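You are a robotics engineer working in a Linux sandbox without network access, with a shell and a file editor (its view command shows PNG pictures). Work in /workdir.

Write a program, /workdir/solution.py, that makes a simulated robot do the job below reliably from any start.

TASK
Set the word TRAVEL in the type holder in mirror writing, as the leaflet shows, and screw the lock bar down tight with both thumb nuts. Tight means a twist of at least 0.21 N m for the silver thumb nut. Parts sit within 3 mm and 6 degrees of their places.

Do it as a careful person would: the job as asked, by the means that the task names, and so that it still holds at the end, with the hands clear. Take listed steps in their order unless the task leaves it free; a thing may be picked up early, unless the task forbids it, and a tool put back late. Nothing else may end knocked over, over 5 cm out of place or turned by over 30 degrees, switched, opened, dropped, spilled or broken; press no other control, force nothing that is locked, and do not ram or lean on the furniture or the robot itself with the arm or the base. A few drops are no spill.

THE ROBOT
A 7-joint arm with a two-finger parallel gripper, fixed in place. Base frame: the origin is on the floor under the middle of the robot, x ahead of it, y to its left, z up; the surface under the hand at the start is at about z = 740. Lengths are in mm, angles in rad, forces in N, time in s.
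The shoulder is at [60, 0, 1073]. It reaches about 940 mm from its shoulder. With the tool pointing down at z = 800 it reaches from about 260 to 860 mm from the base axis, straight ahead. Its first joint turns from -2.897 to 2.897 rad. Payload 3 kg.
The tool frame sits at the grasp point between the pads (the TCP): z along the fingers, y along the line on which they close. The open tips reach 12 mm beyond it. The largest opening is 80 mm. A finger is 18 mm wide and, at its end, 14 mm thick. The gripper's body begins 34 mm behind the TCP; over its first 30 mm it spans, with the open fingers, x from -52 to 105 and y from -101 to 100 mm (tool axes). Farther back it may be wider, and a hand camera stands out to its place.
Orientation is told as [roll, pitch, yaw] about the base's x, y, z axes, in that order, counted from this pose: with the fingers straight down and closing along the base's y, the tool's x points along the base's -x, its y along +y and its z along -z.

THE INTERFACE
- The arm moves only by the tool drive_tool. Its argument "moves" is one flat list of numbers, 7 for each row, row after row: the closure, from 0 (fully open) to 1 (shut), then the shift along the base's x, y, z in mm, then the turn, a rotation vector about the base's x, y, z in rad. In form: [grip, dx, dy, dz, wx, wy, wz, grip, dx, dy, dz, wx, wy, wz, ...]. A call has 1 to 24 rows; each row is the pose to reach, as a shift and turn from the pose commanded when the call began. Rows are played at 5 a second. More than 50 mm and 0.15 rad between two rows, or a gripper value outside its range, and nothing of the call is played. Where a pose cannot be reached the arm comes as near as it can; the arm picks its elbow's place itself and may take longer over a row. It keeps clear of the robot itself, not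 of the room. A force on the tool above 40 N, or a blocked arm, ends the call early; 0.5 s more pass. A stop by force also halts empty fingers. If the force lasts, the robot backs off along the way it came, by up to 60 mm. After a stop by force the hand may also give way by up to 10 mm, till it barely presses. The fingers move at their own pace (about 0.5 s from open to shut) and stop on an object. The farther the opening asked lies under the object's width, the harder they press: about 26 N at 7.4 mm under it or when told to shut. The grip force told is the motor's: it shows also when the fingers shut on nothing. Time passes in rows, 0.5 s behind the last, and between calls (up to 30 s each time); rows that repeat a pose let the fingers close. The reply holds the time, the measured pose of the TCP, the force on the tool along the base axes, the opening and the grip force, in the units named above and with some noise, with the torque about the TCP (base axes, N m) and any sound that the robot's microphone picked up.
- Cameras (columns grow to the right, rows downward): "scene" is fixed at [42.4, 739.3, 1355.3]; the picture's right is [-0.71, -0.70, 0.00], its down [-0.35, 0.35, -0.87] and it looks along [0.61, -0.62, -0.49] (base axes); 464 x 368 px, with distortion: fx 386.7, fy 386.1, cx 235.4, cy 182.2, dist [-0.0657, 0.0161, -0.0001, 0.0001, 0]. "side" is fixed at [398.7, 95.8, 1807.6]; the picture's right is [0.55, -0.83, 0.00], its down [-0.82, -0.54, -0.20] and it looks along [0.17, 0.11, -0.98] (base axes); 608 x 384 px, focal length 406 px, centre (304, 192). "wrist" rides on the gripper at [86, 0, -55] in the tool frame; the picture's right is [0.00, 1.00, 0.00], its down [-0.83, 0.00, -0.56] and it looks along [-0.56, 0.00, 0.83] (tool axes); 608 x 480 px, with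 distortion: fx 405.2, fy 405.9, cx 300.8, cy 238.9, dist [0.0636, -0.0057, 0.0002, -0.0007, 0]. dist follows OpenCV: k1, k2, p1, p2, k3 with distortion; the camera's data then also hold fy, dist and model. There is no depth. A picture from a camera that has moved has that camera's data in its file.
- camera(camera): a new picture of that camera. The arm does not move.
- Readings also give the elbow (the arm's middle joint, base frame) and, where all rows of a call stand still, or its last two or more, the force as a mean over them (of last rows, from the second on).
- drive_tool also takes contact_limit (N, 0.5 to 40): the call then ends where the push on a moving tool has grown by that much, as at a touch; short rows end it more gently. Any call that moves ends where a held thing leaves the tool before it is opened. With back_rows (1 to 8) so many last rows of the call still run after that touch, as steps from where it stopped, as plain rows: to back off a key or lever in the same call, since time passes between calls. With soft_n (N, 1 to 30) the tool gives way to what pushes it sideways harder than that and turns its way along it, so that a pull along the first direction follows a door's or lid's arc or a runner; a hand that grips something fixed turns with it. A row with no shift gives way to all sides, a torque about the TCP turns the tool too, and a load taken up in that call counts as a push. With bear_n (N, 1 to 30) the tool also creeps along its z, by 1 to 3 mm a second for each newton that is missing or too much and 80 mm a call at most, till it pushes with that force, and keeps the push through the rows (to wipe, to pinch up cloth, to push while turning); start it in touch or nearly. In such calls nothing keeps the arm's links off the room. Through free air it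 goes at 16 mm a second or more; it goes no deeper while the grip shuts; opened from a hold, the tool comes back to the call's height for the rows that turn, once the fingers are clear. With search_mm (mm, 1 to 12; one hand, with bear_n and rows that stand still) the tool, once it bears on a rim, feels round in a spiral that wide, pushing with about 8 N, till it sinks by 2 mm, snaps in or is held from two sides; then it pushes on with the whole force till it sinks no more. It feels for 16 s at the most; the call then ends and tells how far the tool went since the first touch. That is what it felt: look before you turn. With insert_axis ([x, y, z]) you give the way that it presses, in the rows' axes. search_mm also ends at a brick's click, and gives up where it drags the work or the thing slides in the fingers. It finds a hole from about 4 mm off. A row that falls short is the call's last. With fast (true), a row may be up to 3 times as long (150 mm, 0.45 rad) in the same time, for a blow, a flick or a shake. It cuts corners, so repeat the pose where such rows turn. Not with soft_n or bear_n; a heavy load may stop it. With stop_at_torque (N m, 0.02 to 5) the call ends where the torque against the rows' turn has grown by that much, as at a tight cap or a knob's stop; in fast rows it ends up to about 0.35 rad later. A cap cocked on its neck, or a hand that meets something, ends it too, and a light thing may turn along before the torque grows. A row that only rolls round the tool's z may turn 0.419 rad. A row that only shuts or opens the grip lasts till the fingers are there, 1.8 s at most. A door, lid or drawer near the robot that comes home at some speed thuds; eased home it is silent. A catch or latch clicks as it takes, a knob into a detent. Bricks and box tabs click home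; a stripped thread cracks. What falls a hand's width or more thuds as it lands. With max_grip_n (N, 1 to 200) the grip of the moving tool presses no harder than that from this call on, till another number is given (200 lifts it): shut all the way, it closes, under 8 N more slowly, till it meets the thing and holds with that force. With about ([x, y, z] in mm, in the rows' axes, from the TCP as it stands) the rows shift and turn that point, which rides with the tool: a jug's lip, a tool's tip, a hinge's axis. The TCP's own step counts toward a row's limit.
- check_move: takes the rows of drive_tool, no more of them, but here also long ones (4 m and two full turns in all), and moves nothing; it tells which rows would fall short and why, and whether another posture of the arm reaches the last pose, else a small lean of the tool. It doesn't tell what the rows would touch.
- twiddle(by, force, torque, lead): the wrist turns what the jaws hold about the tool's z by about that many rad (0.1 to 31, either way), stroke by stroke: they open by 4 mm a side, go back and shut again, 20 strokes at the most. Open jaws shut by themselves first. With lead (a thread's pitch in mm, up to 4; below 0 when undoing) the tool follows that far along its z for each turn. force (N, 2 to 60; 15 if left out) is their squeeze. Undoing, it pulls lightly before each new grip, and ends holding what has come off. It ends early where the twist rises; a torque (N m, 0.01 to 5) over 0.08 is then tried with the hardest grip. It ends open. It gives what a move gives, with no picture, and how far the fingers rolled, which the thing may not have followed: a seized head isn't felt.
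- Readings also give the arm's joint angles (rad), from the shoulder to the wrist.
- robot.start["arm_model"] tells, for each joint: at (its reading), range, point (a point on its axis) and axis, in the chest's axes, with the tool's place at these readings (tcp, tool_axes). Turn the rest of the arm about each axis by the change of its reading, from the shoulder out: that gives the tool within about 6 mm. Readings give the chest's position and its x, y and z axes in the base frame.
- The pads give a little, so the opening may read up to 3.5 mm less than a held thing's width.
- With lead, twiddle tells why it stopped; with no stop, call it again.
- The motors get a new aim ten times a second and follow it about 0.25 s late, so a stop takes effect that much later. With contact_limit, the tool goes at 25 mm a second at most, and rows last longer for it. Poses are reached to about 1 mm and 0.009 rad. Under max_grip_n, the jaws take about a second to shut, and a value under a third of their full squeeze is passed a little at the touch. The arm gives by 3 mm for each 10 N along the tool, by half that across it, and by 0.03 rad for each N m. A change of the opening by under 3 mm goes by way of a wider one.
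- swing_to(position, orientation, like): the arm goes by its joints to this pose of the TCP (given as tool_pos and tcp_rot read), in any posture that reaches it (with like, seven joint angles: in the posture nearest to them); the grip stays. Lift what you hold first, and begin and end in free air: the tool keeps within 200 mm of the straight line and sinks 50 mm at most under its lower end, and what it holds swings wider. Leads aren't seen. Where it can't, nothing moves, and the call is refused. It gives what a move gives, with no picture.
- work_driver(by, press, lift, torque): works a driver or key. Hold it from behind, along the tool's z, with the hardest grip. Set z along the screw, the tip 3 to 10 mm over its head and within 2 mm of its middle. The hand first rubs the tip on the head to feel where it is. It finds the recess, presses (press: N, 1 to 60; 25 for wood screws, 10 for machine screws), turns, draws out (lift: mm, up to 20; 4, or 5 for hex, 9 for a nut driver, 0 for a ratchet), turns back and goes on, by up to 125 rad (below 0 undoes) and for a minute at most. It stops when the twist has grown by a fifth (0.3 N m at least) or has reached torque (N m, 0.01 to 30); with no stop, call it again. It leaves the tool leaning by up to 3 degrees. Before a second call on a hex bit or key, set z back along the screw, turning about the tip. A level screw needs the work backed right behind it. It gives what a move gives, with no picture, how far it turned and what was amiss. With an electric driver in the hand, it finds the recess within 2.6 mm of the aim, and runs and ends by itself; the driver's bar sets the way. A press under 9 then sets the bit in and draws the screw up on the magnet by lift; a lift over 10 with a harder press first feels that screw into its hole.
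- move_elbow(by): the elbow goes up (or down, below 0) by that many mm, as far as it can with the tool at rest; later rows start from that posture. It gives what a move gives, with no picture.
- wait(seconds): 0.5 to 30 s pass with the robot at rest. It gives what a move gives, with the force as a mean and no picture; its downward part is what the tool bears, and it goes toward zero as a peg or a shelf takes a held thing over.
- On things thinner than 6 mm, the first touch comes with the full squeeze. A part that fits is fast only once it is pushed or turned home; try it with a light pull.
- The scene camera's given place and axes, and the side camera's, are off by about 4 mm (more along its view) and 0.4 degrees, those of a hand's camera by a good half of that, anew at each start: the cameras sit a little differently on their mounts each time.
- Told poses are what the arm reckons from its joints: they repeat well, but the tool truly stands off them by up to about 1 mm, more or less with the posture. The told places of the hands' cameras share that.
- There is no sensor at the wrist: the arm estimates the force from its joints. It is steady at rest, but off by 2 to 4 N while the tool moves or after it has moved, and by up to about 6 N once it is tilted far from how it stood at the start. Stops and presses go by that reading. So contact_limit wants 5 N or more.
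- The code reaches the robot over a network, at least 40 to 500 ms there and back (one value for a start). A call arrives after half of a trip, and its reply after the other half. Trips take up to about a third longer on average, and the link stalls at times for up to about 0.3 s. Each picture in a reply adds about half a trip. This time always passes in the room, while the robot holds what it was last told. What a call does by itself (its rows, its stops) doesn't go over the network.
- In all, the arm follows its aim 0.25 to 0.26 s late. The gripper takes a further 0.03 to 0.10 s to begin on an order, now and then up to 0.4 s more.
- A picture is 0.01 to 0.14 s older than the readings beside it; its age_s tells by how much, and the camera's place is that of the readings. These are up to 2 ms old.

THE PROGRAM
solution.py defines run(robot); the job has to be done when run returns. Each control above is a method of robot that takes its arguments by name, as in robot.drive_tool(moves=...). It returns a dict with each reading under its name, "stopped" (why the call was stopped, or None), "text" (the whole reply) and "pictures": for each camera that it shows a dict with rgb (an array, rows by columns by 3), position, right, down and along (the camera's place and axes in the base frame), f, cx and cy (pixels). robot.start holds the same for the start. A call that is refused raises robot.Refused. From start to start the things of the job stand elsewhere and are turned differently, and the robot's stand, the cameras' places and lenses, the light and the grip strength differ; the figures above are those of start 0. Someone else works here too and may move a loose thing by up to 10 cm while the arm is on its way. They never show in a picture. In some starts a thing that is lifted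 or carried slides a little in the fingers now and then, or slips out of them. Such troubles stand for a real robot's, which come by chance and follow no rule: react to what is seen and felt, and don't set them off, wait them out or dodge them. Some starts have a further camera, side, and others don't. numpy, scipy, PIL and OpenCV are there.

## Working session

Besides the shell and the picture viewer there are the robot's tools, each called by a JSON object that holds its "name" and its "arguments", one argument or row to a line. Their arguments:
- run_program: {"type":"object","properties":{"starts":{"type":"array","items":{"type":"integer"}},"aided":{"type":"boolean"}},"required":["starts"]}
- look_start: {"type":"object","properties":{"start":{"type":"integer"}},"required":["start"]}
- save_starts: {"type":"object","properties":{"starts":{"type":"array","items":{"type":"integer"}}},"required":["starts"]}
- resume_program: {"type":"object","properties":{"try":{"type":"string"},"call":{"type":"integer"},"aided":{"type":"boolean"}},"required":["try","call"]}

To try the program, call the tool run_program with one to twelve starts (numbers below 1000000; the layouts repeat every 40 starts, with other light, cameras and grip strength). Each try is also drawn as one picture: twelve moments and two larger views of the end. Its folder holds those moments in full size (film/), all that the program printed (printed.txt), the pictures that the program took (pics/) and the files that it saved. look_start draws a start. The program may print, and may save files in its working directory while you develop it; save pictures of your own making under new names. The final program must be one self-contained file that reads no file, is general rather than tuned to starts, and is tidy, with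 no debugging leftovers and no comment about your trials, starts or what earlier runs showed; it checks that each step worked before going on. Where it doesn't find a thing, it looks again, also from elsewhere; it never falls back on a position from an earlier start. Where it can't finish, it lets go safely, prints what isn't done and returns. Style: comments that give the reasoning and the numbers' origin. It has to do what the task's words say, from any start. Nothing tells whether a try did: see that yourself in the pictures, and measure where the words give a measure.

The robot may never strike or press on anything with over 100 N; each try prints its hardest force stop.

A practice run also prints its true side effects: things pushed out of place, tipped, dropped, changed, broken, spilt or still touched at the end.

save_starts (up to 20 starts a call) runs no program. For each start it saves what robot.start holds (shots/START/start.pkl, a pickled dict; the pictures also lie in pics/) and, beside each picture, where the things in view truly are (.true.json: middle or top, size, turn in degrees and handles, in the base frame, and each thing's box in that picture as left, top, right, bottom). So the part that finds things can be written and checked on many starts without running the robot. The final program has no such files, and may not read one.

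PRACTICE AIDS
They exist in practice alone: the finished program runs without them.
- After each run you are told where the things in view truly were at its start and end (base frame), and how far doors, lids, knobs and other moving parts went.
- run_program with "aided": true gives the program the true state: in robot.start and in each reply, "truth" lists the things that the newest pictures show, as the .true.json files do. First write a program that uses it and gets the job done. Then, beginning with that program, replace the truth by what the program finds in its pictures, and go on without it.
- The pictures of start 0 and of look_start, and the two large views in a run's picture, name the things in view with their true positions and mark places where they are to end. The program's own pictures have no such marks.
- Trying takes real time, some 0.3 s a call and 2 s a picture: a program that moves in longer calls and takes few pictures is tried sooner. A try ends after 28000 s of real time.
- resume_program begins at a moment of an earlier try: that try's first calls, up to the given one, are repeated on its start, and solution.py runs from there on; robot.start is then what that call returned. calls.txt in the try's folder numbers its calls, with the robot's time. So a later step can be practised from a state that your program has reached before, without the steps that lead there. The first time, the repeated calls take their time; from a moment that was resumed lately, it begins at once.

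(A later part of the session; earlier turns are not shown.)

```bash
cd /workdir && cat src/c_parts.py src/d_vision.py
```

```text
# ---------------------------------------------------------------- the things, as measured in close pictures

WORD = "TRAVEL"  # the leaflet sets it in this order, from the right pocket to the left one
BENCH_Z = 740.0  # from the task; the true height is taken from the holder once that is seen
BOARD_THICKNESS = 10.0
BOARD_HALF = np.array([340.0, 140.0])
POCKET_PITCH, POCKET_FLOOR, HOLDER_TOP = 24.5, 14.0, 29.2
STUD_X, STUD_TOP = 100.0, 52.0
FOOT_TOP, TYPE_HEIGHT = 15.2, 38.0
BAR_THICKNESS, NUT_HEIGHT = 6.0, 14.0

HOLDER = Shape(
    [box(120, 35, (0, POCKET_FLOOR)), box(115, 21, (0, HOLDER_TOP))]
    + [box((x - 3, x + 3), 3, (0, STUD_TOP)) for x in (-STUD_X, STUD_X)],
    rim(rectangle(115, 21), HOLDER_TOP)
    + [e for k in range(6) for e in hole(rectangle(10.4, 10.4, (k - 2.5) * POCKET_PITCH), HOLDER_TOP)]
    + [e for x in (-STUD_X, STUD_X) for e in uprights(polygon(3, 24, x), 31, 50, True)],
    spacing=3.0, opaque=[box(115, 21, (0, HOLDER_TOP))])
TYPE = Shape(
    [box(9.75, 9.75, (0, FOOT_TOP)), box(8.65, 7.85, (FOOT_TOP, TYPE_HEIGHT))],
    prism(rectangle(9.75, 9.75), 0, FOOT_TOP) + uprights(rectangle(8.65, 7.85), 17, TYPE_HEIGHT)
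    + rim(rectangle(8.65, 7.85), TYPE_HEIGHT),
    spacing=1.4)
BAR = Shape(
    [box(115, (8.55 * s, 17 * s), (0, BAR_THICKNESS)) for s in (-1, 1)]
    + [box((73.4 * s, 115 * s), 8.55, (0, BAR_THICKNESS)) for s in (-1, 1)],
    prism(rectangle(115, 17), 0, BAR_THICKNESS) + hole(rectangle(73.4, 8.55), BAR_THICKNESS)
    + [e for x in (-STUD_X, STUD_X) for e in hole(polygon(3.3, 24, x), BAR_THICKNESS)],
    spacing=2.5, opaque=[box(115, 17, (0, BAR_THICKNESS))])
# Six slabs from flat to flat make up the twelve-sided head; the boss is below it.
NUT = Shape(
    [b for k in range(6) for b in placed(pose(turn(30 * DEG * k * Z)), [box(13.52, 3.62, (4, NUT_HEIGHT))])]
    + [box(5.5, 5.5, (0, 4))],
    prism(polygon(14, 12), 4, NUT_HEIGHT, True) + hole(polygon(3.15, 16), NUT_HEIGHT)
    + rim(polygon(7.5, 24), 0, -1) + uprights(polygon(7.5, 24), 0, 4, True) + hole(polygon(3.15, 16), 0, -1),
    spacing=1.4)

# The A3 sheet leans back at 63 degrees. Its frame has x along its foot and y up the sheet.
LEAFLET_LEAN = pose(turn(63 * DEG * X))
LEAFLET_HALF, LEAFLET_LENGTH, LEAFLET_COLUMN = 210.0, 297.0, 101.0

# The letters as they show on the types' faces, 0.6 mm to a character. F and K are spares.
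GLYPH_NAMES, GLYPH_STEP = "TRAVELFK", 0.6
GLYPH_ART = """
   ...............   |        ...........  |         ...         |   ...       ....... |
 .++++++++++++++++.  |     ..+++++++++++.. |        .+++.        | .++++.     .++++++. |
 .+#++++####+++++++. |    .++#+++++####+.  |       .+###+.       |  .+#+.     .+####+. |
 .++....+###+. ..++. |    +###+.  .+###.   |       .#####.       |   +++       +####.  |
 .++   .+###+   .++. |   .+##+.   .+###.   |       +###+++.      |   .++.     .+###+   |
 ...   .+###+    ..  |   .###+.   .+###.   |      .+###+++.      |    ++.     .####.   |
  .    .+###+        |   .###+.   .+###.   |      .###+..+.      |    .++.   .+###+.   |
       .+###+        |   .+##+.   .+###.   |     .+###+ .++.     |    .++.   .+###.    |
       .+###+        |    +###+.  .+###.   |     .+###. .++.     |     +++  .+###+.    |
       .+###+        |    .+###++++####.   |     +###+.  .++     |     .++. .+###.     |
       .+###+        |     .+###+++####.   |    .+###+....++.    |      ++..+###+.     |
       .+###+        |     .+###+..+###.   |    .#####++++#+.    |      .++.+###+      |
       .+###+        |     .###+. .+###.   |   .+###+++++++++.   |      .+++###+.      |
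       .+###+        |    .+###.  .+###.   |   .+###.     .++.   |       ++####+.      |
       .+###+        |   .+###+.  .+###.   |   +###+.      .++   |       .+###+.       |
       .+###+.       |   +####.   .+###.   |  .+###+       .++.  |        +###+.       |
      ..+###+..      | ..+###+   ..+###+.  |  .####+.      .+++. |        .###+        |
     ..++###++..     |..+###+.   .++##++.. | .+####+.     .++#+. |        .+#+.        |
     .....+....      | ......    ........  | ........      ..... |         .+.         |
     .............   |            ......   |    .............    |  .....     ........ |
   .++++++++++++++.  |          .++++++++. |   .+++++++++++++.   | ..++++.   .+++++++. |
   .+++++++++###+..  |          ..+####+.  |   .++....++###++.   |  ..+#+.    .+####+. |
   .++.    .+###+.   |            .+###.   |   .+.    .+###+.    |    .+++     .###+.  |
   .+.      +###+    |            .+###.   |   .+.     .###+.    |     .+++.   .###+.  |
    ..      +###+    |            .+###.   |   ..      +###+     |      .+++.  .###+.  |
      ..    +###+.   |            .+###.   |           +###+.    |        +++. .###+.  |
      ...  .+###+.   |            .+###.   |     ...   +###+.    |        .+#+..###+.  |
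     .+++...+###+.   |            .+###.   |     .+.. .+###+     |       .+###++###+.  |
     .+#++++####+.   |            .+###.   |     .+++++####+     |       .#########+.  |
     .+++...+###+.   |            .+###.   |     .+++++####+     |      .+###+++###+.  |
      ...  .+###+.   |            .+###.   |     .++...+###+     |     .+###+...###+.  |
       .   .+###+.   |            .+##+.   |     ...  .+###+     |    .+####+  .###+.  |
   ..      .+###+.   |   ...      .+##+.   |          .+###+     |    .####+.  .###+.  |
  .+.      .+###+.   |   .+.      .+##+.   |          .+###+     |   .+###+.   .###+.  |
  .++.     .+###+.   |   .++.     .+###.   |          .+###+     |  .+###+.    .###+.  |
  .+++......+###+.   |   .+++.....+####+.  |         ..####+.    |..+####.   ..+####.. |
  .++#++++++####++.  |   .+++++++++####++. |        .++####++.   |.++###+.   .++####++ |
   ................  |    ...............  |        ......+..    | ......    ......... |
"""
GLYPH_CELLS = np.array([[[" .+#".index(c) for c in cell] for cell in line.split("|")[:4]]
                        for line in GLYPH_ART.strip("\n").split("\n")], np.float32)
GLYPHS = {name: np.pad(np.split(GLYPH_CELLS, 2)[k // 4][:, k % 4], 1) for k, name in enumerate(GLYPH_NAMES)}

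DOWN = np.diag([-1.0, 1.0, -1.0])  # the tool's axes at roll = pitch = yaw = 0


def fingers(opening):
    """The fingers in the tool's frame: the pad, the slanting part and the root of each."""
    steps = [(9, 0, 14, (-6, 12)), (9.5, 0.5, 19, (-14, -6)), (10, 6, 26, (-34, -14))]
    return [box(half, (side * (opening / 2 + inner), side * (opening / 2 + outer)), zs)
            for side in (-1, 1) for half, inner, outer, zs in steps]


# ---------------------------------------------------------------- pictures

def sample(image, pixels):
    flat = np.ascontiguousarray(pixels, np.float32).reshape(-1, 2)
    count = len(flat)
    # OpenCV takes at most 32767 rows or columns, so the points are laid out in rows of 1024.
    rows = np.pad(flat, ((0, 1024 - count % 1024), (0, 0))).reshape(-1, 1024, 2)
    values = cv2.remap(image, rows, None, cv2.INTER_LINEAR, borderMode=cv2.BORDER_REPLICATE)
    return values.reshape((-1,) + image.shape[2:])[:count].reshape(pixels.shape[:-1] + image.shape[2:])


def ramp(value, low, high):
    return np.clip((value - low) / (high - low), 0, 1)


def told_pose(picture):
    axes = np.array([picture["right"], picture["down"], picture["along"]]).T
    return pose(Rotation.from_matrix(axes).as_matrix(), picture["position"])


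class View:
    """A picture with its camera, its colour maps and the fingers that stand in it."""

    def __init__(self, picture, correction=np.eye(4), fingers=()):
        self.told = told_pose(picture)
        self.camera = self.told @ correction
        self.fingers = list(fingers)
        self.focal = np.array([picture["f"], picture.get("fy", picture["f"])])
        self.centre = np.array([picture["cx"], picture["cy"]])
        self.lens = np.array(picture.get("dist", np.zeros(5)), float)
        self.rgb = cv2.GaussianBlur(np.asarray(picture["rgb"], np.float32), (0, 0), 0.7)
        self.size = np.array(self.rgb.shape[1::-1])
        self.grey = self.rgb.mean(2)
        # Log ratios of the channels hardly change in the hand's shadow. Board and bench are
        # equally yellow and fill most of a picture, so the median gives the colour cast.
        r, g, b = np.moveaxis(np.log(self.rgb + 4), 2, 0)
        cast = np.clip(np.median((r + g) / 2 - b), -0.25, 0.3)
        self.redness = r - g
        # Brass reads 1.0 to 1.6 on this scale, wood and the types' faces up to 0.5.
        self.brass = ramp(np.minimum(r, g) - b - cast, 0.45, 0.75).astype(np.float32)

    @property
    def eye(self):
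        return self.camera[:3, 3]

    def project(self, points, camera=None):
        seen = local(self.camera if camera is None else camera, points)
        x, y = np.moveaxis(seen[..., :2] / np.maximum(seen[..., 2:], 1), -1, 0)
        k1, k2, p1, p2, k3 = self.lens
        r2 = np.minimum(x * x + y * y, 1.5)  # the lens model folds back far outside the picture
        bend = 1 + r2 * (k1 + r2 * (k2 + r2 * k3))
        bent = np.stack([x * bend + 2 * p1 * x * y + p2 * (r2 + 2 * x * x),
                         y * bend + 2 * p2 * x * y + p1 * (r2 + 2 * y * y)], -1)
        return np.where(seen[..., 2:] > 1, bent * self.focal + self.centre, -1e3).clip(-1e4, 1e4)

    def rays(self, pixels):
        flat = (np.reshape(pixels, (-1, 1, 2)) - self.centre) / self.focal
        straight = cv2.undistortPoints(flat, np.eye(3), self.lens)[:, 0]
        return unit(np.c_[straight, np.ones(len(straight))]) @ self.camera[:3, :3].T

    def on_level(self, pixels, z):
        rays = self.rays(pixels)
        return self.eye + rays * ((z - self.eye[2]) / np.minimum(rays[:, 2:], -1e-3))

    def scale(self, point):
        """Pixels per mm at a point."""
        return self.focal[0] / max(local(self.camera, point)[2], 1)

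    def shows(self, points, blockers=(), margin=4):
        pixels = self.project(points)
        inside = ((pixels > margin) & (pixels < self.size - 1 - margin)).all(-1)
        return inside & ~hidden(self.fingers + list(blockers), points, self.eye)


def match_edges(shape, T, view, blockers, reach):
    """Pair a shape's visible edge points with the nearest strong colour step across them.

    Gives the points, the pixels found, the edges' normals in the picture and weights from 0 to 1.
    """
    eye = local(T, view.eye)
    sight = unit(eye - shape.points)
    first, second = (sight * shape.first).sum(1) > 0.03, (sight * shape.second).sum(1) > 0.03
    keep = np.where(shape.rounded, first ^ second, first | second)
    keep &= ~hidden(placed(np.eye(4), shape.opaque, -0.05), shape.points, eye)
    keep &= view.shows(apply(T, shape.points), blockers)
    points = shape.points[keep]
    pixels = view.project(apply(T, points))
    along = unit(view.project(apply(T, points + 0.5 * shape.tangents[keep])) - pixels)
    normals = along[:, ::-1] * (1, -1)

    steps = np.arange(-reach - 1, reach + 1.1, 0.5)
    line = pixels[:, None] + steps[:, None] * normals[:, None]
    colours = sum(sample(view.rgb, line + k * along[:, None]) for k in (-1.5, 0, 1.5)) / 3
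    slope = colours[:, 2:] - colours[:, :-2]
    # A change of hue counts threefold: shadows and the board's grid only change the brightness.
    strength = norm(3 * slope - 2 * slope.mean(2, keepdims=True))
    left, middle, right = strength[:, :-2], strength[:, 1:-1], strength[:, 2:]
    peak = (middle >= left) & (middle > right)
    where = steps[2:-2] + peak * 0.25 * (right - left) / np.maximum(2 * middle - left - right, 1e-6)
    contrast = middle / (colours[:, 2:-2].mean(2) + 40)
    merit = peak * np.sqrt(np.minimum(contrast, 0.4)) * np.exp(-(where / reach) ** 2)
    best = np.arange(len(points)), merit.argmax(1)
    weights = peak[best] * ramp(contrast[best], 0.03, 0.12)
    return points, pixels + where[best][:, None] * normals, normals, weights


def misses(match, T, view, camera=None):
    points, found, normals, _ = match
    return ((view.project(apply(T, points), camera) - found) * normals).sum(1)


def robust_step(errors, weights, priors, count, spread):
    """Gauss-Newton on pixel errors, with Cauchy weights against wrong pairs."""
    step = np.zeros(count)
    for _ in range(2):
        both = np.r_[errors(step), priors(step)]
        slopes = np.array([np.r_[errors(step + d), priors(step + d)] - both
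                           for d in 1e-4 * np.eye(count)]).T / 1e-4
        trust = np.ones(len(both))
        trust[:len(weights)] = weights / (1 + (both[:len(weights)] / spread) ** 2)
        step -= np.linalg.solve(slopes.T * trust @ slopes, slopes.T * trust @ both)
    return step


FREE = np.array([20, 20, 20, 0.5, 0.5, 0.5])
LEVEL = np.array([20, 20, 0.3, 0.001, 0.001, 0.5])  # resting flat at a known height


def fit(shape, T, views, blockers=(), slack=FREE, prior=None, reaches=(6, 4, 2.5, 1.5)):
    """Pull a pose onto the edges in the views. Gives it with the share of edges that agree.

    slack tells how far the pose may be off the prior, in its own axes.
    """
    prior = T if prior is None else prior
    for reach in reaches:
        pairs = [(match_edges(shape, T, view, blockers, reach), view) for view in views]
        weights = np.concatenate([match[3] for match, _ in pairs])
        if len(weights) < 12:
            return T, 0.0

        def errors(step):
            moved = nudged(T, step)
            return np.concatenate([misses(match, moved, view) for match, view in pairs])

        T = nudged(T, robust_step(errors, weights, lambda step: offset(prior, nudged(T, step)) / slack,
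                                  6, reach / 3))
    return T, float(np.mean(weights * (abs(errors(np.zeros(6))) < 1)))
```

```bash
cd /workdir && cat src/e_find.py src/f_bench.py
```

```text
# ---------------------------------------------------------------- finding things

def find_board(views, z):
    """The green board's pose from a top view of its level, or None."""
    step = 4.0
    xs, ys = np.arange(-300, 1200, step), np.arange(-1100, 1100, step)
    points = grid(xs, ys, z)
    green = np.zeros(points.shape[:2], bool)
    for view in views:
        # The board's redness is about -0.35; bench and walls stay above -0.15 in any light.
        green |= view.shows(points) & (sample(view.redness, view.project(points)) < -0.19)
    mask = cv2.morphologyEx(green.astype(np.uint8), cv2.MORPH_CLOSE, np.ones((3, 3)))
    mask = cv2.morphologyEx(mask, cv2.MORPH_OPEN, np.ones((5, 5)))
    for contour in cv2.findContours(mask, cv2.RETR_EXTERNAL, cv2.CHAIN_APPROX_SIMPLE)[0]:
        (column, row), size, angle = cv2.minAreaRect(contour)
        if abs(np.sort(size)[::-1] * step - 2 * BOARD_HALF).max() < 60:
            middle = np.array([xs[0] + column * step, ys[0] + row * step, z])
            axes = turn((angle + 90 * (size[0] < size[1])) * DEG * Z)
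            return pose(axes if axes[:, 1] @ middle > 0 else axes @ turn(np.pi * Z), middle)
    return None


def find_holder(view, near, span):
    """The holder within span of a pose, found by its row of dark pockets, or None."""
    x, y = np.meshgrid(np.arange(-90.0, 91), np.arange(-19.0, 20))
    pockets = (abs(x % POCKET_PITCH - POCKET_PITCH / 2) < 10.4) & (abs(x) < 3 * POCKET_PITCH) & (abs(y) < 10.4)
    template = cv2.GaussianBlur(1 - pockets.astype(np.float32), (0, 0), 1)
    patch = grid(np.arange(-90 - span, 91 + span), np.arange(-19 - span, 20 + span), HOLDER_TOP)
    found = []
    for angle in np.arange(-6, 7, 1.5) * DEG:
        frame = near @ pose(turn(angle * Z))
        top = np.log(sample(view.grey, view.project(apply(frame, patch))) + 10)
        _, score, _, (column, row) = cv2.minMaxLoc(cv2.matchTemplate(top, template, cv2.TM_CCOEFF_NORMED))
        found.append((score, frame @ pose(None, (column - span, row - span, 0))))
    T, agreement = fit(HOLDER, max(found, key=lambda f: f[0])[1], [view], reaches=(6, 4, 4, 2.5, 1.5, 1.5))
    if agreement < 0.8:
        return None
    # The red stripe marks the front.
    front, back = sample(view.redness, view.project(apply(T, grid(range(-60, 61, 10), (-29, 29), POCKET_FLOOR))))
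    return T @ pose(turn(np.pi * Z)) if back.mean() > front.mean() + 0.3 else T


def calibrate(views, holders):
    """The hand camera's error on its mount, and the holder's pose, from views from several sides.

    Only the right correction puts the holder in the same place in all of them. Each view
    gets a little play of its own for the arm's error in that posture.
    """
    matches = [match_edges(HOLDER, T, view, (), 1.5) for view, T in zip(views, holders)]
    weights = np.concatenate([match[3] / (1 + (misses(match, T, view) / 0.7) ** 2)
                              for match, view, T in zip(matches, views, holders)])
    level = pose(turn(heading(holders[0]) * Z), holders[0][:3, 3])
    slack = np.r_[3, 3, 6, [0.006] * 3, 20, 20, 20, 0.002, 0.002, 0.1, ([0.3] * 3 + [0.002] * 3) * len(views)]

    def errors(step):
        holder = nudged(level, step[6:12])
        return np.concatenate([misses(match, holder, view, nudged(view.told, step[:6] + own))
                               for match, view, own in zip(matches, views, step[12:].reshape(-1, 6))])

    step = robust_step(errors, weights, lambda step: step / slack, len(slack), np.inf)
    return nudged(np.eye(4), step[:6]), nudged(level, step[6:12] * (1, 1, 1, 0, 0, 1))


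def find_leaflet(views, board):
    """The leaflet's frame, or None: first the line of its foot, then the rules between its panels."""
    ridges = []
    for view in views:
        around = cv2.morphologyEx(view.grey, cv2.MORPH_CLOSE, np.ones((9, 9)))
        ridges.append(np.minimum(1 - view.grey / np.maximum(around, 1), 0.2).astype(np.float32))

    def darkness(points):
        seen = np.array([view.shows(points) for view in views])
        values = np.array([sample(ridge, view.project(points)) for view, ridge in zip(views, ridges)])
        return (values * seen).sum(0) / np.maximum(seen.sum(0), 1)

    frames = [board @ pose(turn(angle * Z), (0, y, -BOARD_THICKNESS)) @ LEAFLET_LEAN
              for y in np.arange(150, 215, 1.5) for angle in np.arange(-6, 6.1, 0.4) * DEG]
    foot = grid(range(-280, 281, 10), (2, 11), 0).reshape(-1, 3)  # the sheet's edge and the lowest rule
    frame = frames[darkness(np.array([apply(T, foot) for T in frames])).mean(1).argmax()]
    xs = np.arange(-450.0, 451)
    rules = np.median(darkness(apply(frame, grid(xs, range(14, 42, 3), 0))), 0)
    rules = np.lib.stride_tricks.sliding_window_view(np.pad(rules, 2), 5).max(1)
    edge = darkness(apply(frame, grid(xs, (1, 2, 3), 0))).max(0)
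    shifts = np.arange(-240, 241)
    ruled = np.array([np.interp(s + LEAFLET_COLUMN * np.arange(-2, 3), xs, rules).mean() for s in shifts])
    edged = np.array([edge[abs(xs - s) < LEAFLET_HALF].mean() for s in shifts])
    best = (ruled + edged).argmax()
    return frame @ pose(None, (shifts[best], 0, 0)) if min(ruled[best], edged[best]) > 0.05 else None


def silhouette(view, boxes, grow=0.0):
    mask = np.zeros(view.grey.shape, np.uint8)
    corners = np.array(list(itertools.product((-1, 1), repeat=3)))
    for middle, half in boxes:
        # Long boxes are drawn in pieces, since their ends may lie behind the camera.
        pieces = int(np.ceil(half[0] / 20))
        for x in (2 * np.arange(pieces) + 1 - pieces) * half[0] / pieces:
            points = apply(middle, corners * (half / (pieces, 1, 1) + grow) + x * X)
            if local(view.camera, points)[:, 2].min() > 10:
                cv2.fillConvexPoly(mask, cv2.convexHull(view.project(points).round().astype(np.int32)), 1)
    return mask > 0


def type_facets():
    """Patches of a type's surface: middles, normals times areas, and 1 for brass or below 0 for the face."""
    middles, areas, signs = [], [], []
    for (middle, half), inner in zip(TYPE.boxes, (1, -1)):
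        for axis, side in itertools.product(range(3), (-1, 1)):
            if (axis, side) != (2, inner):
                for spot in itertools.product((-0.75, 0, 0.75), repeat=2):
                    middles.append(apply(middle, np.insert(np.array(spot, float), axis, side) * half))
                    areas.append(np.eye(3)[axis] * side * half.prod() / half[axis])
                    signs.append(-0.4 if (axis, side) == (2, 1) else 1.0)
    return np.array(middles), np.array(areas), np.array(signs)


FACETS, FACET_AREAS, FACET_SIGNS = type_facets()


def brass_cover(poses, views, maps):
    """For each pose of a type, how much brass it explains (maps run from -1 to 1), and the most it could."""
    axes, origins = poses[:, :3, :3], poses[:, :3, 3]
    points = np.einsum("nij,kj->nki", axes, FACETS) + origins[:, None]
    cover, most = 0.0, 0.0
    for view, image in zip(views, maps):
        sight = unit(np.einsum("nji,nj->ni", axes, view.eye - origins) - TYPE.middle)
        shown = np.maximum(sight @ FACET_AREAS.T, 0) * FACET_SIGNS
        cover += (shown * sample(image, view.project(points))).sum(1)
        most += abs(shown).sum(1)
    return cover, most


def about_middle(shape, T, rotation):
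    """T turned about the shape's middle, in its own axes."""
    return T @ pose(rotation, shape.middle - rotation @ shape.middle)


def guess_type(views, maps, spot, levels):
    """Likely poses of a type near a spot, from hill climbing on the brass that they explain."""
    random = np.random.default_rng(0)

    def build(axes, middles):
        poses = np.tile(np.eye(4), (len(axes), 1, 1))
        poses[:, :3, :3], poses[:, :3, 3] = axes, middles - axes @ TYPE.middle
        return poses

    count, kept, tries = 3000, 40, 16
    lean = random.choice(np.array([0, 0, 0, 30, 60, 93, 93, 93, 93, 120, 180]) * DEG, count)
    spin = random.integers(0, 2, count) * 90 * DEG
    axes = Rotation.from_euler("ZYZ", np.c_[random.uniform(0, 2 * np.pi, count), lean, spin]).as_matrix()
    heights = random.choice(levels, count) + 19 * abs(np.cos(lean)) + 9 * np.sin(lean)
    middles = np.c_[spot[:2] + random.normal(0, 8, (count, 2)), heights]
    soft = [cv2.GaussianBlur(image, (0, 0), 1.2 * view.scale(spot)) for view, image in zip(views, maps)]
    best = np.argsort(-brass_cover(build(axes, middles), views, soft)[0])
    # Upright poses show less brass than lying ones, so they get places of their own in the field.
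    best = np.r_[best[lean[best] == 0][:kept // 5], best[lean[best] > 0][:kept - kept // 5]]
    axes, middles, upright = axes[best], middles[best], lean[best] == 0
    for spread in (3, 2, 1.5, 1, 0.7):
        steps = random.normal(0, spread, (kept, tries, 6)) * (1, 1, 0.3, 0.03, 0.03, 0.08)
        steps[:, 0] = 0
        steps[upright, :, 2:5] = 0
        new_axes = Rotation.from_rotvec(steps[..., 3:].reshape(-1, 3)).as_matrix() @ axes.repeat(tries, 0)
        new_middles = (middles[:, None] + steps[..., :3]).reshape(-1, 3)
        scores = brass_cover(build(new_axes, new_middles), views, soft)[0].reshape(kept, tries)
        best = np.arange(kept) * tries + scores.argmax(1)
        axes, middles = new_axes[best], new_middles[best]
    chosen = []
    for k in np.argsort(-scores.max(1)):
        rivals = [j for j in chosen if upright[j] == upright[k]]
        if len(rivals) < (2 if upright[k] else 5) and all(
                norm(middles[k] - middles[j]) > 4 or axes[k, :, 2] @ axes[j, :, 2] < 0.95 for j in rivals):
            chosen.append(k)
    return list(build(axes[chosen], middles[chosen]))


def read_letter(T, views, blockers=()):
    """The letter on a type's face and the pose turned so that y points to the letter's top, or (None, T)."""
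    face = apply(T, TYPE_HEIGHT * Z)
    ticks = np.arange(-25, 25.1) * GLYPH_STEP / 2
    corners = apply(T, grid((-6, 6), (-6, 6), TYPE_HEIGHT + 0.5))

    def sharpness(view):
        return view.scale(face) * (unit(view.eye - face) @ T[:3, 2]) * view.shows(corners, blockers).all()

    view = max(views, key=sharpness)
    if sharpness(view) < 0.8:
        return None, T
    patch = sample(view.grey, view.project(apply(T, grid(ticks, -ticks, TYPE_HEIGHT))))
    scores = []
    for name, glyph in GLYPHS.items():
        template = cv2.GaussianBlur(cv2.resize(glyph, None, fx=2, fy=2), (0, 0), 2.2 / sharpness(view))
        scores += [(cv2.matchTemplate(np.rot90(patch, -quarter).copy(), template, cv2.TM_CCOEFF_NORMED).max(),
                    name, quarter) for quarter in range(4)]
    (second, _, _), (best, name, quarter) = sorted(scores)[-2:]
    if best < 0.8 or best - second < 0.04:
        return None, T
    return name, T @ pose(turn(90 * DEG * quarter * Z))


def nut_holes(view, z):
    """Pixels that look like a nut's hole, clearest first: a dark dot with even, bare metal all round."""
    found = []
    shade = np.log(view.grey + 10)
    dots = cv2.morphologyEx(shade, cv2.MORPH_BLACKHAT, np.ones((35, 35)))
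    ring = polygon(1, 20)
    for depth in (0.2, 0.5):
        _, _, stats, centres = cv2.connectedComponentsWithStats((dots > depth).astype(np.uint8))
        for pixel, area in zip(centres[1:], stats[1:, cv2.CC_STAT_AREA]):
            if not 6 < area < 1200:
                continue
            scale = view.scale(view.on_level(pixel, z)[0])
            around = pixel + ring * 5.5 * scale
            metal, redness = sample(shade, around), sample(view.redness, around)
            clearness = np.percentile(metal, 10) - sample(shade, pixel) - 2 * metal.std()
            if (6 < area / scale ** 2 < 70 and clearness > 0.15 and -0.2 < np.median(redness) < 0.2
                    and sample(view.brass, around).mean() < 0.1
                    and all(norm(pixel - other) > 5 for _, other in found)):
                found.append((clearness, pixel))
    return [pixel for _, pixel in sorted(found, key=lambda f: -f[0])]


def guess_nut(view, pixel, levels):
    """Poses of a nut whose hole shows at a pixel: flat, upside down, or leaning any way."""
    poses = []
    leans = [(0, 0)] + [(lean, way) for lean in (22, 47, 90) for way in range(0, 360, 30)]
    for level, (lean, way) in itertools.product(levels, leans):
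        axes = turn(way * DEG * Z) @ turn(lean * DEG * Y)
        mouth = view.on_level(pixel, level + NUT_HEIGHT + 2.5 * (0 < lean < 90))[0]
        if axes[:, 2] @ unit(view.eye - mouth) > 0.2 and (lean == 0 or level == min(levels)):
            T = pose(axes, mouth - NUT_HEIGHT * axes[:, 2])
            poses += [T] + [about_middle(NUT, T, turn(np.pi * X))] * (lean in (0, 90))
    return poses


# ---------------------------------------------------------------- what stands where

class Part:
    """A loose thing. A type's name is its letter, or None while that has not been read."""

    def __init__(self, shape, T, name=None):
        self.shape, self.T, self.name = shape, T, name

    @property
    def middle(self):
        return apply(self.T, self.shape.middle)

    @property
    def boxes(self):
        return placed(self.T, self.shape.boxes)


class Bench:
    """The model of the bench, kept in step with the pictures."""

    def __init__(self, board):
        self.board = board
        self.holder = None
        self.leaflet = None
        self.parts = []
        self.doubts = []  # spots where something was seen that no model fits yet

    @property
    def z(self):
        return self.board[2, 3] - BOARD_THICKNESS

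    def of(self, shape):
        return [part for part in self.parts if part.shape is shape]

    def floor(self):
        return placed(self.board, [box(2000, 2000, (-200, -BOARD_THICKNESS)), box(*BOARD_HALF, (-200, 0))])

    def sheet(self):
        """The leaflet; while it has not been found, all the room behind the board counts as taken."""
        if self.leaflet is not None:
            return placed(self.leaflet, [box(LEAFLET_HALF + 1, (0, LEAFLET_LENGTH), (-80, 1))])
        behind = self.board @ pose(None, (0, BOARD_HALF[1] + 15, -BOARD_THICKNESS)) @ LEAFLET_LEAN
        return placed(behind, [box(500, (0, LEAFLET_LENGTH), (-80, 0))])

    def things(self, but=None):
        """Boxes of all that stands on bench and board, the bar's two rests included."""
        boxes = placed(self.board, [box((75 * s, 85 * s), (50, 90), (0, 12)) for s in (-1, 1)])
        if self.holder is not None:
            boxes += placed(self.holder, HOLDER.boxes)
        return boxes + [b for part in self.parts if part is not but for b in part.boxes]

    def obstacles(self, but=None):
        unknown = [b for spot in self.doubts for b in placed(pose(None, spot), [box(15, 15, 25)])]
        return self.things(but) + self.sheet() + unknown

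    def blockers(self, spot, but=None, radius=90):
        """What may hide something near a spot from a camera that looks from above."""
        return [(T, half + 0.3) for T, half in self.things(but) if distance_to([(T, half)], spot) < radius]

    def levels(self, spot, radius, but=None):
        """Heights of the level surfaces within a radius of a spot."""
        points = spot + np.c_[np.r_[polygon(radius, 12), [(0, 0)]], np.zeros(13)]
        tops = np.full(len(points), self.z)
        bars = [b for part in self.of(BAR) if part is not but for b in part.boxes]
        for T, half in self.floor() + placed(self.holder, HOLDER.boxes[:2]) + bars:
            over = (abs(local(T, points)[:, :2]) <= half[:2]).all(1)
            tops[over] = np.maximum(tops[over], T[2, 3] + half[2])
        return np.unique(tops.round(1))

    def in_play(self, view, spot):
        """Whether a spot is on or near the board, and not a drawing on the leaflet."""
        near = (abs(local(self.board, spot)[:2]) < BOARD_HALF + 170).all()
        return near and not hidden(self.sheet(), spot + 25 * unit(view.eye - spot), view.eye)

    def showing(self, part, views, share=0.7):
        """The views that show enough of a part."""
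        points, blockers = apply(part.T, part.shape.points[::4]), self.blockers(part.middle, part, 150)
        return [view for view in views if view.scale(part.middle) > 0.9
                and view.shows(points, blockers).mean() > share]

    def brass_map(self, view, but=None):
        """1 on brass that no known type explains, -1 on bare bench, near 0 where one cannot tell."""
        image = 2 * view.brass - 1
        image[silhouette(view, self.things(but) + view.fingers) & (image < -0.2)] = -0.2
        image[silhouette(view, [b for part in self.of(TYPE) if part is not but for b in part.boxes], 1.5)] = 0
        image[[0, -1]] = image[:, [0, -1]] = 0
        return image

    def settle(self, part, T, views, reaches=(6, 4, 2.5, 1.5)):
        """Fit a part from a first guess. If it rests flat, its height is known, which steadies the rest."""
        blockers = self.blockers(apply(T, part.shape.middle), part, 150 if part.shape is BAR else 90)
        slack = np.array([3, 3, 3, 0.1, 0.1, 0.3])
        options = [fit(part.shape, T, views, blockers, slack, reaches=reaches)]
        for start in (T, options[0][0]):
            if tilt(start) < 12 * DEG:
                levels = self.levels(start[:3, 3], 9, part)
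                level = levels[abs(levels - start[2, 3]).argmin()]
                if abs(level - start[2, 3]) < 6:
                    # Moving along the line of sight keeps the part where it shows in the picture.
                    middle = apply(start, part.shape.middle)
                    middle = views[-1].on_level(views[-1].project(middle), level + part.shape.middle[2])[0]
                    flat = pose(turn(heading(start) * Z), middle - part.shape.middle)
                    flat, agreement = fit(part.shape, flat, views, blockers, LEVEL, reaches=reaches)
                    options.append((flat, agreement + 0.06))
        return max(options, key=lambda option: option[1])

    def plausible(self, part, T):
        """Whether the part would stand clear of the bench and of the other loose parts."""
        others = [b for other in self.parts if other is not part and other.shape is not BAR for b in other.boxes]
        points = apply(T, part.shape.skin)
        return (distance_to(self.floor(), points).min() > -3.5
                and (distance_to(others, points) < -2.5).mean() < 0.03)

    def refit(self, part, views, guesses=None):
        """Fit a part anew and tell whether the views bear it out."""
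        results = []
        maps = [self.brass_map(view, part) for view in views] if part.shape is TYPE else None

        def consider(guess):
            T, score = self.settle(part, guess, views)
            name = part.name
            if part.shape is TYPE:
                letter, turned = read_letter(T, views, self.blockers(T[:3, 3], part))
                if letter:
                    name, (T, score) = letter, self.settle(part, turned, views, (3, 2, 1.5))
                cover, most = brass_cover(T[None], views, maps)
                score += 0.25 * bool(letter) + 0.8 * min(float(cover[0] / most[0]) - 0.6, 0.1)
            elif part.shape is NUT:
                score -= 0.5 * (not self.shows_hole(T, views))
            else:
                score -= 0.5 * (not self.shows_red(T, views, part))
            results.append((score - (not self.plausible(part, T)), T, name))

        def best():
            return max(results, key=lambda result: result[0])

        for guess in [part.T] if guesses is None else guesses:
            consider(guess)
            if best()[0] > 1.05:
                break
        # Nearly symmetric twins of the best pose lie beyond the reach of the fit.
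        if part.shape is TYPE and best()[2] is None:
            for twin in (turn(np.pi * X), turn(90 * DEG * Z)):
                consider(about_middle(TYPE, best()[1], twin))
        elif part.shape is NUT:
            consider(best()[1] @ pose(turn(15 * DEG * Z)))
        if best()[0] < 0.6:
            return False
        _, part.T, part.name = best()
        return True

    @staticmethod
    def shows_hole(T, views):
        for view, end in itertools.product(views, (0, NUT_HEIGHT)):
            mouth = apply(T, end * Z)
            if unit(view.eye - mouth) @ T[:3, 2] * (1 if end else -1) > 0.3 and view.shows(mouth):
                metal = view.project(apply(T, np.c_[polygon(5.5, 16), np.full(16, end)]))
                if (sample(view.grey, view.project(mouth)) < 0.85 * np.percentile(sample(view.grey, metal), 20)
                        and abs(np.median(sample(view.redness, metal))) < 0.25):
                    return True
        return False

    def shows_red(self, T, views, part):
        points = apply(T, grid(range(-110, 111, 10), (-13, 13), BAR_THICKNESS)).reshape(-1, 3)
        seen = np.concatenate([sample(view.redness, view.project(points))[view.shows(points, self.things(part))]
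                               for view in views])
        return len(seen) > 5 and (seen > 0.4).mean() > 0.8

    def update(self, views):
        """Drop the parts that are no longer where they were, and add those that are new in the views."""
        for part in list(self.parts):
            showing = self.showing(part, views, 0.3 if part.shape is BAR else 0.8)
            if showing:
                before, name = part.T, part.name
                nearest = sorted(showing, key=lambda view: view.scale(part.middle))[-3:]
                if not self.refit(part, nearest):
                    self.parts.remove(part)
                    self.doubts.append(part.middle)
                elif len(nearest) == 1 and name == part.name and self.looks_same(part, before, nearest[0]):
                    part.T = before
        self.doubts = [spot for spot in self.doubts
                       if not any(view.shows(spot, self.things(), 40) for view in views)]
        if not self.of(BAR):
            self.add_bar(views)
        self.add_types(views)
        self.add_nuts(views)
        self.doubts = [spot for spot in self.doubts
                       if all(norm(spot - part.middle) > 22 for part in self.parts)]

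    @staticmethod
    def looks_same(part, before, view):
        moved = view.project(apply(part.T, part.shape.points)) - view.project(apply(before, part.shape.points))
        return norm(moved).mean() / view.scale(part.middle) < 1.5

    def add(self, part):
        """There is one type of each letter, so a letter that turns up again has been moved."""
        if part.shape is TYPE and part.name:
            self.parts = [other for other in self.parts if other.name != part.name]
        self.parts.append(part)

    def nearest_views(self, views, spot):
        clear = [view for view in views if view.shows(spot + 10 * Z, self.blockers(spot), 15 * view.scale(spot))]
        return sorted(clear, key=lambda view: view.scale(spot))[-3:]

    def add_types(self, views):
        tried = []
        while len(tried) < 24:
            blobs = []
            for view in views:
                fresh = cv2.morphologyEx((self.brass_map(view) > 0.3).astype(np.uint8), cv2.MORPH_OPEN, np.ones((5, 5)))
                _, _, stats, centres = cv2.connectedComponentsWithStats(fresh)
                for pixel, area in zip(centres[1:], stats[1:, cv2.CC_STAT_AREA]):
                    spot = self.first_hit(view, pixel, 14)
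                    # The least that a whole type shows is about 250 square mm.
                    if (area / view.scale(spot) ** 2 > 120 and self.in_play(view, spot)
                            and view.shows(spot, margin=15 * view.scale(spot))
                            and all(norm(spot - other) > 6 for other in tried)):
                        blobs.append((view.scale(spot), spot, view))
            if not blobs:
                return
            _, spot, view = max(blobs, key=lambda blob: blob[0])
            tried.append(spot)
            near = self.nearest_views(views, spot) or [view]
            part = Part(TYPE, pose(None, spot))
            guesses = guess_type(near, [self.brass_map(view) for view in near], spot, self.levels(spot, 20))
            if self.refit(part, near, guesses):
                self.add(part)
            elif all(norm(spot - other) > 20 for other in self.doubts):
                self.doubts.append(spot)

    def first_hit(self, view, pixel, height):
        """Where the ray through a pixel first comes within a height of what lies below it."""
        for level in self.z + np.array([BOARD_THICKNESS + HOLDER_TOP, BOARD_THICKNESS, 0]):
            spot = view.on_level(pixel, level + height)[0]
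            if self.levels(spot, 1).max() > level - 2:
                break
        return spot

    def add_nuts(self, views):
        holes = [(view, pixel, self.first_hit(view, pixel, NUT_HEIGHT))
                 for view in views for pixel in nut_holes(view, self.board[2, 3] + NUT_HEIGHT)]
        for view, pixel, spot in sorted(holes, key=lambda hole: -hole[0].scale(hole[2])):
            taken = [b for part in self.parts if part.shape is not BAR for b in placed(part.T, part.shape.boxes, 3)]
            if not self.in_play(view, spot) or not view.shows(spot, taken, 12 * view.scale(spot)):
                continue
            near = [other for other in self.nearest_views(views, spot) if other is not view][-2:] + [view]
            rough = [fit(NUT, T, near, self.blockers(spot), np.array([1, 1, 1, 0.05, 0.05, 0.3]), reaches=(4, 2))
                     for T in guess_nut(view, pixel, self.levels(spot, 18))]
            part = Part(NUT, pose(None, spot), "nut")
            if self.refit(part, near, [T for T, _ in sorted(rough, key=lambda r: -r[1])[:4]]):
                self.add(part)
            elif all(norm(spot - other) > 20 for other in self.doubts):
                self.doubts.append(spot)

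    def add_bar(self, views):
        """Look for a red frame of the bar's size on its rests, on the board and on the holder."""
        step = 2.0
        xs, ys = np.arange(-450, 450, step), np.arange(-300, 200, step)
        guesses = []
        for view, height in itertools.product(views, (12, 0, HOLDER_TOP, STUD_TOP)):
            points = apply(self.board, grid(xs, ys, height + BAR_THICKNESS))
            red = sample(view.redness, view.project(points)) > 0.45
            red[red] = view.shows(points[red], self.sheet())
            for contour in cv2.findContours(red.astype(np.uint8), cv2.RETR_EXTERNAL, cv2.CHAIN_APPROX_SIMPLE)[0]:
                (column, row), size, angle = cv2.minAreaRect(contour)
                misfit = abs(max(size) * step - 230) + abs(min(size) * step - 36) / 2
                if misfit < 20:
                    axes = turn((angle + 90 * (size[0] < size[1])) * DEG * Z)
                    guesses.append((misfit, self.board @ pose(axes, (xs[0] + column * step, ys[0] + row * step, height))))
        for _, T in sorted(guesses, key=lambda guess: guess[0])[:8]:
            part = Part(BAR, T, "bar")
            near = self.showing(part, views, 0.4)[-3:]
            if near and self.refit(part, near, [fit(BAR, T, near, self.blockers(part.middle), reaches=(12, 8, 6))[0]]):
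                self.add(part)
                return
```

```bash
cd /workdir && cat src/t_survey.py lib.py ds.py t1.py t2.py mont.py
```

```text
import pickle
DOWN=np.diag([-1.,1.,-1.])
def run(robot):
    st={'d':robot.start}
    def cur():
        d=st['d']; return pose(Rotation.from_euler('xyz',d['tcp_rot']).as_matrix()@DOWN,d['tool_pos'])
    def go(T,g=0):
        A=cur(); dp=T[:3,3]-A[:3,3]; w=turn_vector(T[:3,:3]@A[:3,:3].T)
        n=int(max(1,np.ceil(norm(dp)/45),np.ceil(norm(w)/0.14)))
        st['d']=robot.drive_tool(moves=[float(x) for i in range(1,n+1) for x in (g,*(dp*i/n),*(w*i/n))])
        if st['d']['stopped']: print(st['d']['stopped'])
    out=[]
    def pic(tag):
        d=robot.camera(camera='wrist'); out.append((tag,d['pictures']['wrist'],st['d'],d['truth']))
    bar=[t for t in robot.start['truth'] if t['name']=='lock bar'][0]
    B=pose(turn(Z*bar['yaw']*DEG),[*bar['centre'][:2],750])@pose(None,[0,-70,0])
    H=B@pose(None,[0,-40,0]); yaw0=heading(B)+np.pi/2
    cam=np.array([86,0,-55.]); along=np.array([-.5626,0,.8267])
    def look(target,dist,yaw,lean=0):
        R=turn(Z*yaw)@turn(Y*lean)@DOWN
        return pose(R,target-R@(cam+dist*along))
    T=look(apply(H,[0,0,28]),300,yaw0); A=cur(); go(pose(A[:3,:3],(A[:3,3]+T[:3,3])/2)); go(T); pic('over')
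    for dy,lean in ((-1.4,0),(0,0.45),(1.57,0),(0,-0.1)):
        go(look(apply(H,[0,0,28]),185,yaw0+dy,lean)); pic('cal')
    for u,v in [(-285,-110),(-95,-110),(95,-110),(285,-110),(285,80),(95,80),(-95,80),(-285,80)]:
        t=apply(B,[u,v,10]); az=np.arctan2(t[1],t[0]-60)
        for lean in (0.15,0.1,0,-.1,-.2,-.3,-.4):
            T=look(t,270,az,lean); W=apply(T,[88,0,-207])
            if norm(W-[60,0,1073])<690: break
        go(T); pic('survey')
    for t in out[-1][3]:
        if ('letter' in t['name'] or 'nut' in t['name']):
            c=np.array(t['centre']); az=np.arctan2(c[1],c[0]-60)
            for da in ((0,) if t['tilt']<3 else (-0.6,0.6)):
                for lean in (0,-.1,-.2,-.3):
                    T=look(c,185,az+da,lean); W=apply(T,[0,0,-207])-88*np.array([np.cos(az),np.sin(az),0])
                    if norm(W-[60,0,1073])<700: break
                T[:3,3]-=B[:3,1]*max(0,local(B,T[:3,3])[1]-110)
                go(T); pic('close '+t['name'])
    pickle.dump(out,open('views.pkl','wb'))
import glob
for f in sorted(glob.glob('src/[a-m]_*.py')): exec(compile(open(f).read(),f,'exec'))
from ds import *
import time,json,sys
np.set_printoptions(precision=2,suppress=True,linewidth=170)
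def truepose(t): return pose(turn(Z*t['yaw']*DEG),[*t['centre'][:2],t['foot_top_z'][0]])
def mk(v,corr=np.eye(4)):
    d=v[2]; T=pose(Rotation.from_euler('xyz',d['tcp_rot']).as_matrix()@DOWN,d['tool_pos'])
    w=View(v[1],corr,fingers=placed(T,fingers(d['gripper_width']),1.5)); w.tool=T; w.truth=v[3]; w.tag=v[0]; return w
def draw(view,shape,T,bl=(),s=2,im=None):
    m=match_edges(shape,T,view,bl,1.5)
    if im is None: im=cv2.resize(np.clip(view.rgb*1.3,0,255).astype('u1')[...,::-1],None,fx=s,fy=s,interpolation=cv2.INTER_CUBIC)
    for p,w,e in zip(view.project(apply(T,m[0])),m[3],misses(m,T,view)):
        cv2.circle(im,tuple(int(x) for x in (p+.5)*s*16-8),14,(0,255,0) if w>.5 and abs(e)<1 else (255,0,255),-1,cv2.LINE_AA,4)
    return im
def compare(bench,truth):
    out=[];used=set()
    for t in truth:
        sh=TYPE if 'letter' in t['name'] else NUT if 'nut' in t['name'] else BAR if 'lock bar' in t['name'] else None
        if sh is None: continue
        nm=t['name'][13].upper() if sh is TYPE else t['name'][-3:]
        c=[p for p in bench.of(sh) if norm(p.middle-t['centre'])<15]
        if not c: out.append(f'MISSING {nm}({t["tilt"]})'); continue
        p=min(c,key=lambda p:norm(p.middle-t['centre'])); used.add(p); e=norm(p.middle-t['centre']); dt=tilt(p.T)/DEG-t['tilt']
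        per={TYPE:360,NUT:30,BAR:180}[sh]; dy=(heading(p.T)/DEG-t['yaw']+per/2)%per-per/2 if t['tilt']<3 and p.name else 0
        if e>2.2 or abs(dt)>4 or abs(dy)>4 or p.name!=nm: out.append(f'{nm}({t["tilt"]})->{p.name} e{e:.1f} t{dt:.0f} y{dy:.0f}')
    out+=[f'EXTRA {p.name} {p.middle.round()}' for p in bench.parts if p not in used]
    return out+[f'doubt {d.round()}' for d in bench.doubts]
import pickle,glob,cv2,numpy as np
from mont import mont
STARTS=[2,3,4,5,7,8,11,12,22,25,33,39]
def load(s): return pickle.load(open(f'runs/006_start{s}/views.pkl','rb'))
def proj(p,X):
    R=np.array([p['right'],p['down'],p['along']]); c=(X-p['position'])@R.T
    z=np.maximum(c[...,2],1);x=c[...,0]/z; y=c[...,1]/z; k1,k2,p1,p2,k3=p.get('dist',np.zeros(5)); r=np.minimum(x*x+y*y,1.5); g=1+k1*r+k2*r*r
    return np.stack([p['f']*(x*g+2*p1*x*y+p2*(r+2*x*x))+p['cx'],p.get('fy',p['f'])*(y*g+p1*(r+2*y*y)+2*p2*x*y)+p['cy']],-1)
def crop(p,c,r=55,img=None):
    uv=proj(p,np.array(c,float)); return cv2.getRectSubPix(np.ascontiguousarray(p['rgb'] if img is None else img),(2*r,2*r),(float(round(uv[0]))+.5,float(round(uv[1]))+.5))[::-1,::-1,::-1]
from lib import *
for s in range(40):
    d=pickle.load(open(f'shots/{s}/start.pkl','rb'))
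    bar=[t for t in json.load(open(f'shots/{s}/pics/000_scene.true.json'))['things'] if t['name']=='lock bar'][0]
    B=pose(turn(Z*bar['yaw']*DEG),[*bar['centre'][:2],750])@pose(None,[0,-70,0])
    r=[find_board([View(d['pictures'][c])],750) for c in ('scene','side')]
    print(s,[None if b is None else (round(apart(B,b)[0]),round(apart(B,b)[1]/DEG)) for b in r],end='; ')
from lib import *
for s in [int(a) for a in sys.argv[1:]] or STARTS:
    D=load(s); t0=time.time()
    B=find_board([View(pickle.load(open(f'shots/{s}/start.pkl','rb'))['pictures']['side'])],750)
    V=[mk(v) for v in D[:5]]; H=find_holder(V[0],B,110); Hs=[H]+[find_holder(v,H,20) for v in V[1:]]
    corr,H=calibrate(V,Hs); V=[mk(v,corr) for v in D]
    b=Bench(find_board(V[5:13],H[2,3])); b.holder=H; t1=time.time()
    b.leaflet=find_leaflet(V[:1]+V[5:13],b.board); t2=time.time()
    tr={(t['name'],tuple(t['centre'])):t for v in V[:13] for t in v.truth}.values()
    lf=[truepose(t)@pose(turn(X*63*DEG),[0,-96.5,0]) for t in tr if 'leaflet' in t['name']]
    b.update(V[:1]+V[5:13])
    print(s,offset(H,b.board)[[0,1,5]],'leaf',b.leaflet is not None and lf and offset(lf[0],b.leaflet)[[0,2,4]],np.diff([t0,t1,t2,time.time()]).round(1),compare(b,tr),flush=True)
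import sys,cv2,numpy as np
def mont(files,out,cols,scale=1.0):
    ims=[cv2.imread(f) if isinstance(f,str) else f for f in files]
    ims=[cv2.resize(i,None,fx=scale,fy=scale,interpolation=cv2.INTER_CUBIC if scale>1 else cv2.INTER_AREA) for i in ims]
    h=max(i.shape[0] for i in ims); w=max(i.shape[1] for i in ims)
    rows=(len(ims)+cols-1)//cols
    M=np.zeros((rows*h,cols*w,3),np.uint8)
    for k,i in enumerate(ims):
        M[(k//cols)*h:(k//cols)*h+i.shape[0],(k%cols)*w:(k%cols)*w+i.shape[1]]=i
    cv2.imwrite(out,M)
if __name__=='__main__':
    mont(sys.argv[4:],sys.argv[1],int(sys.argv[2]),float(sys.argv[3]))
```

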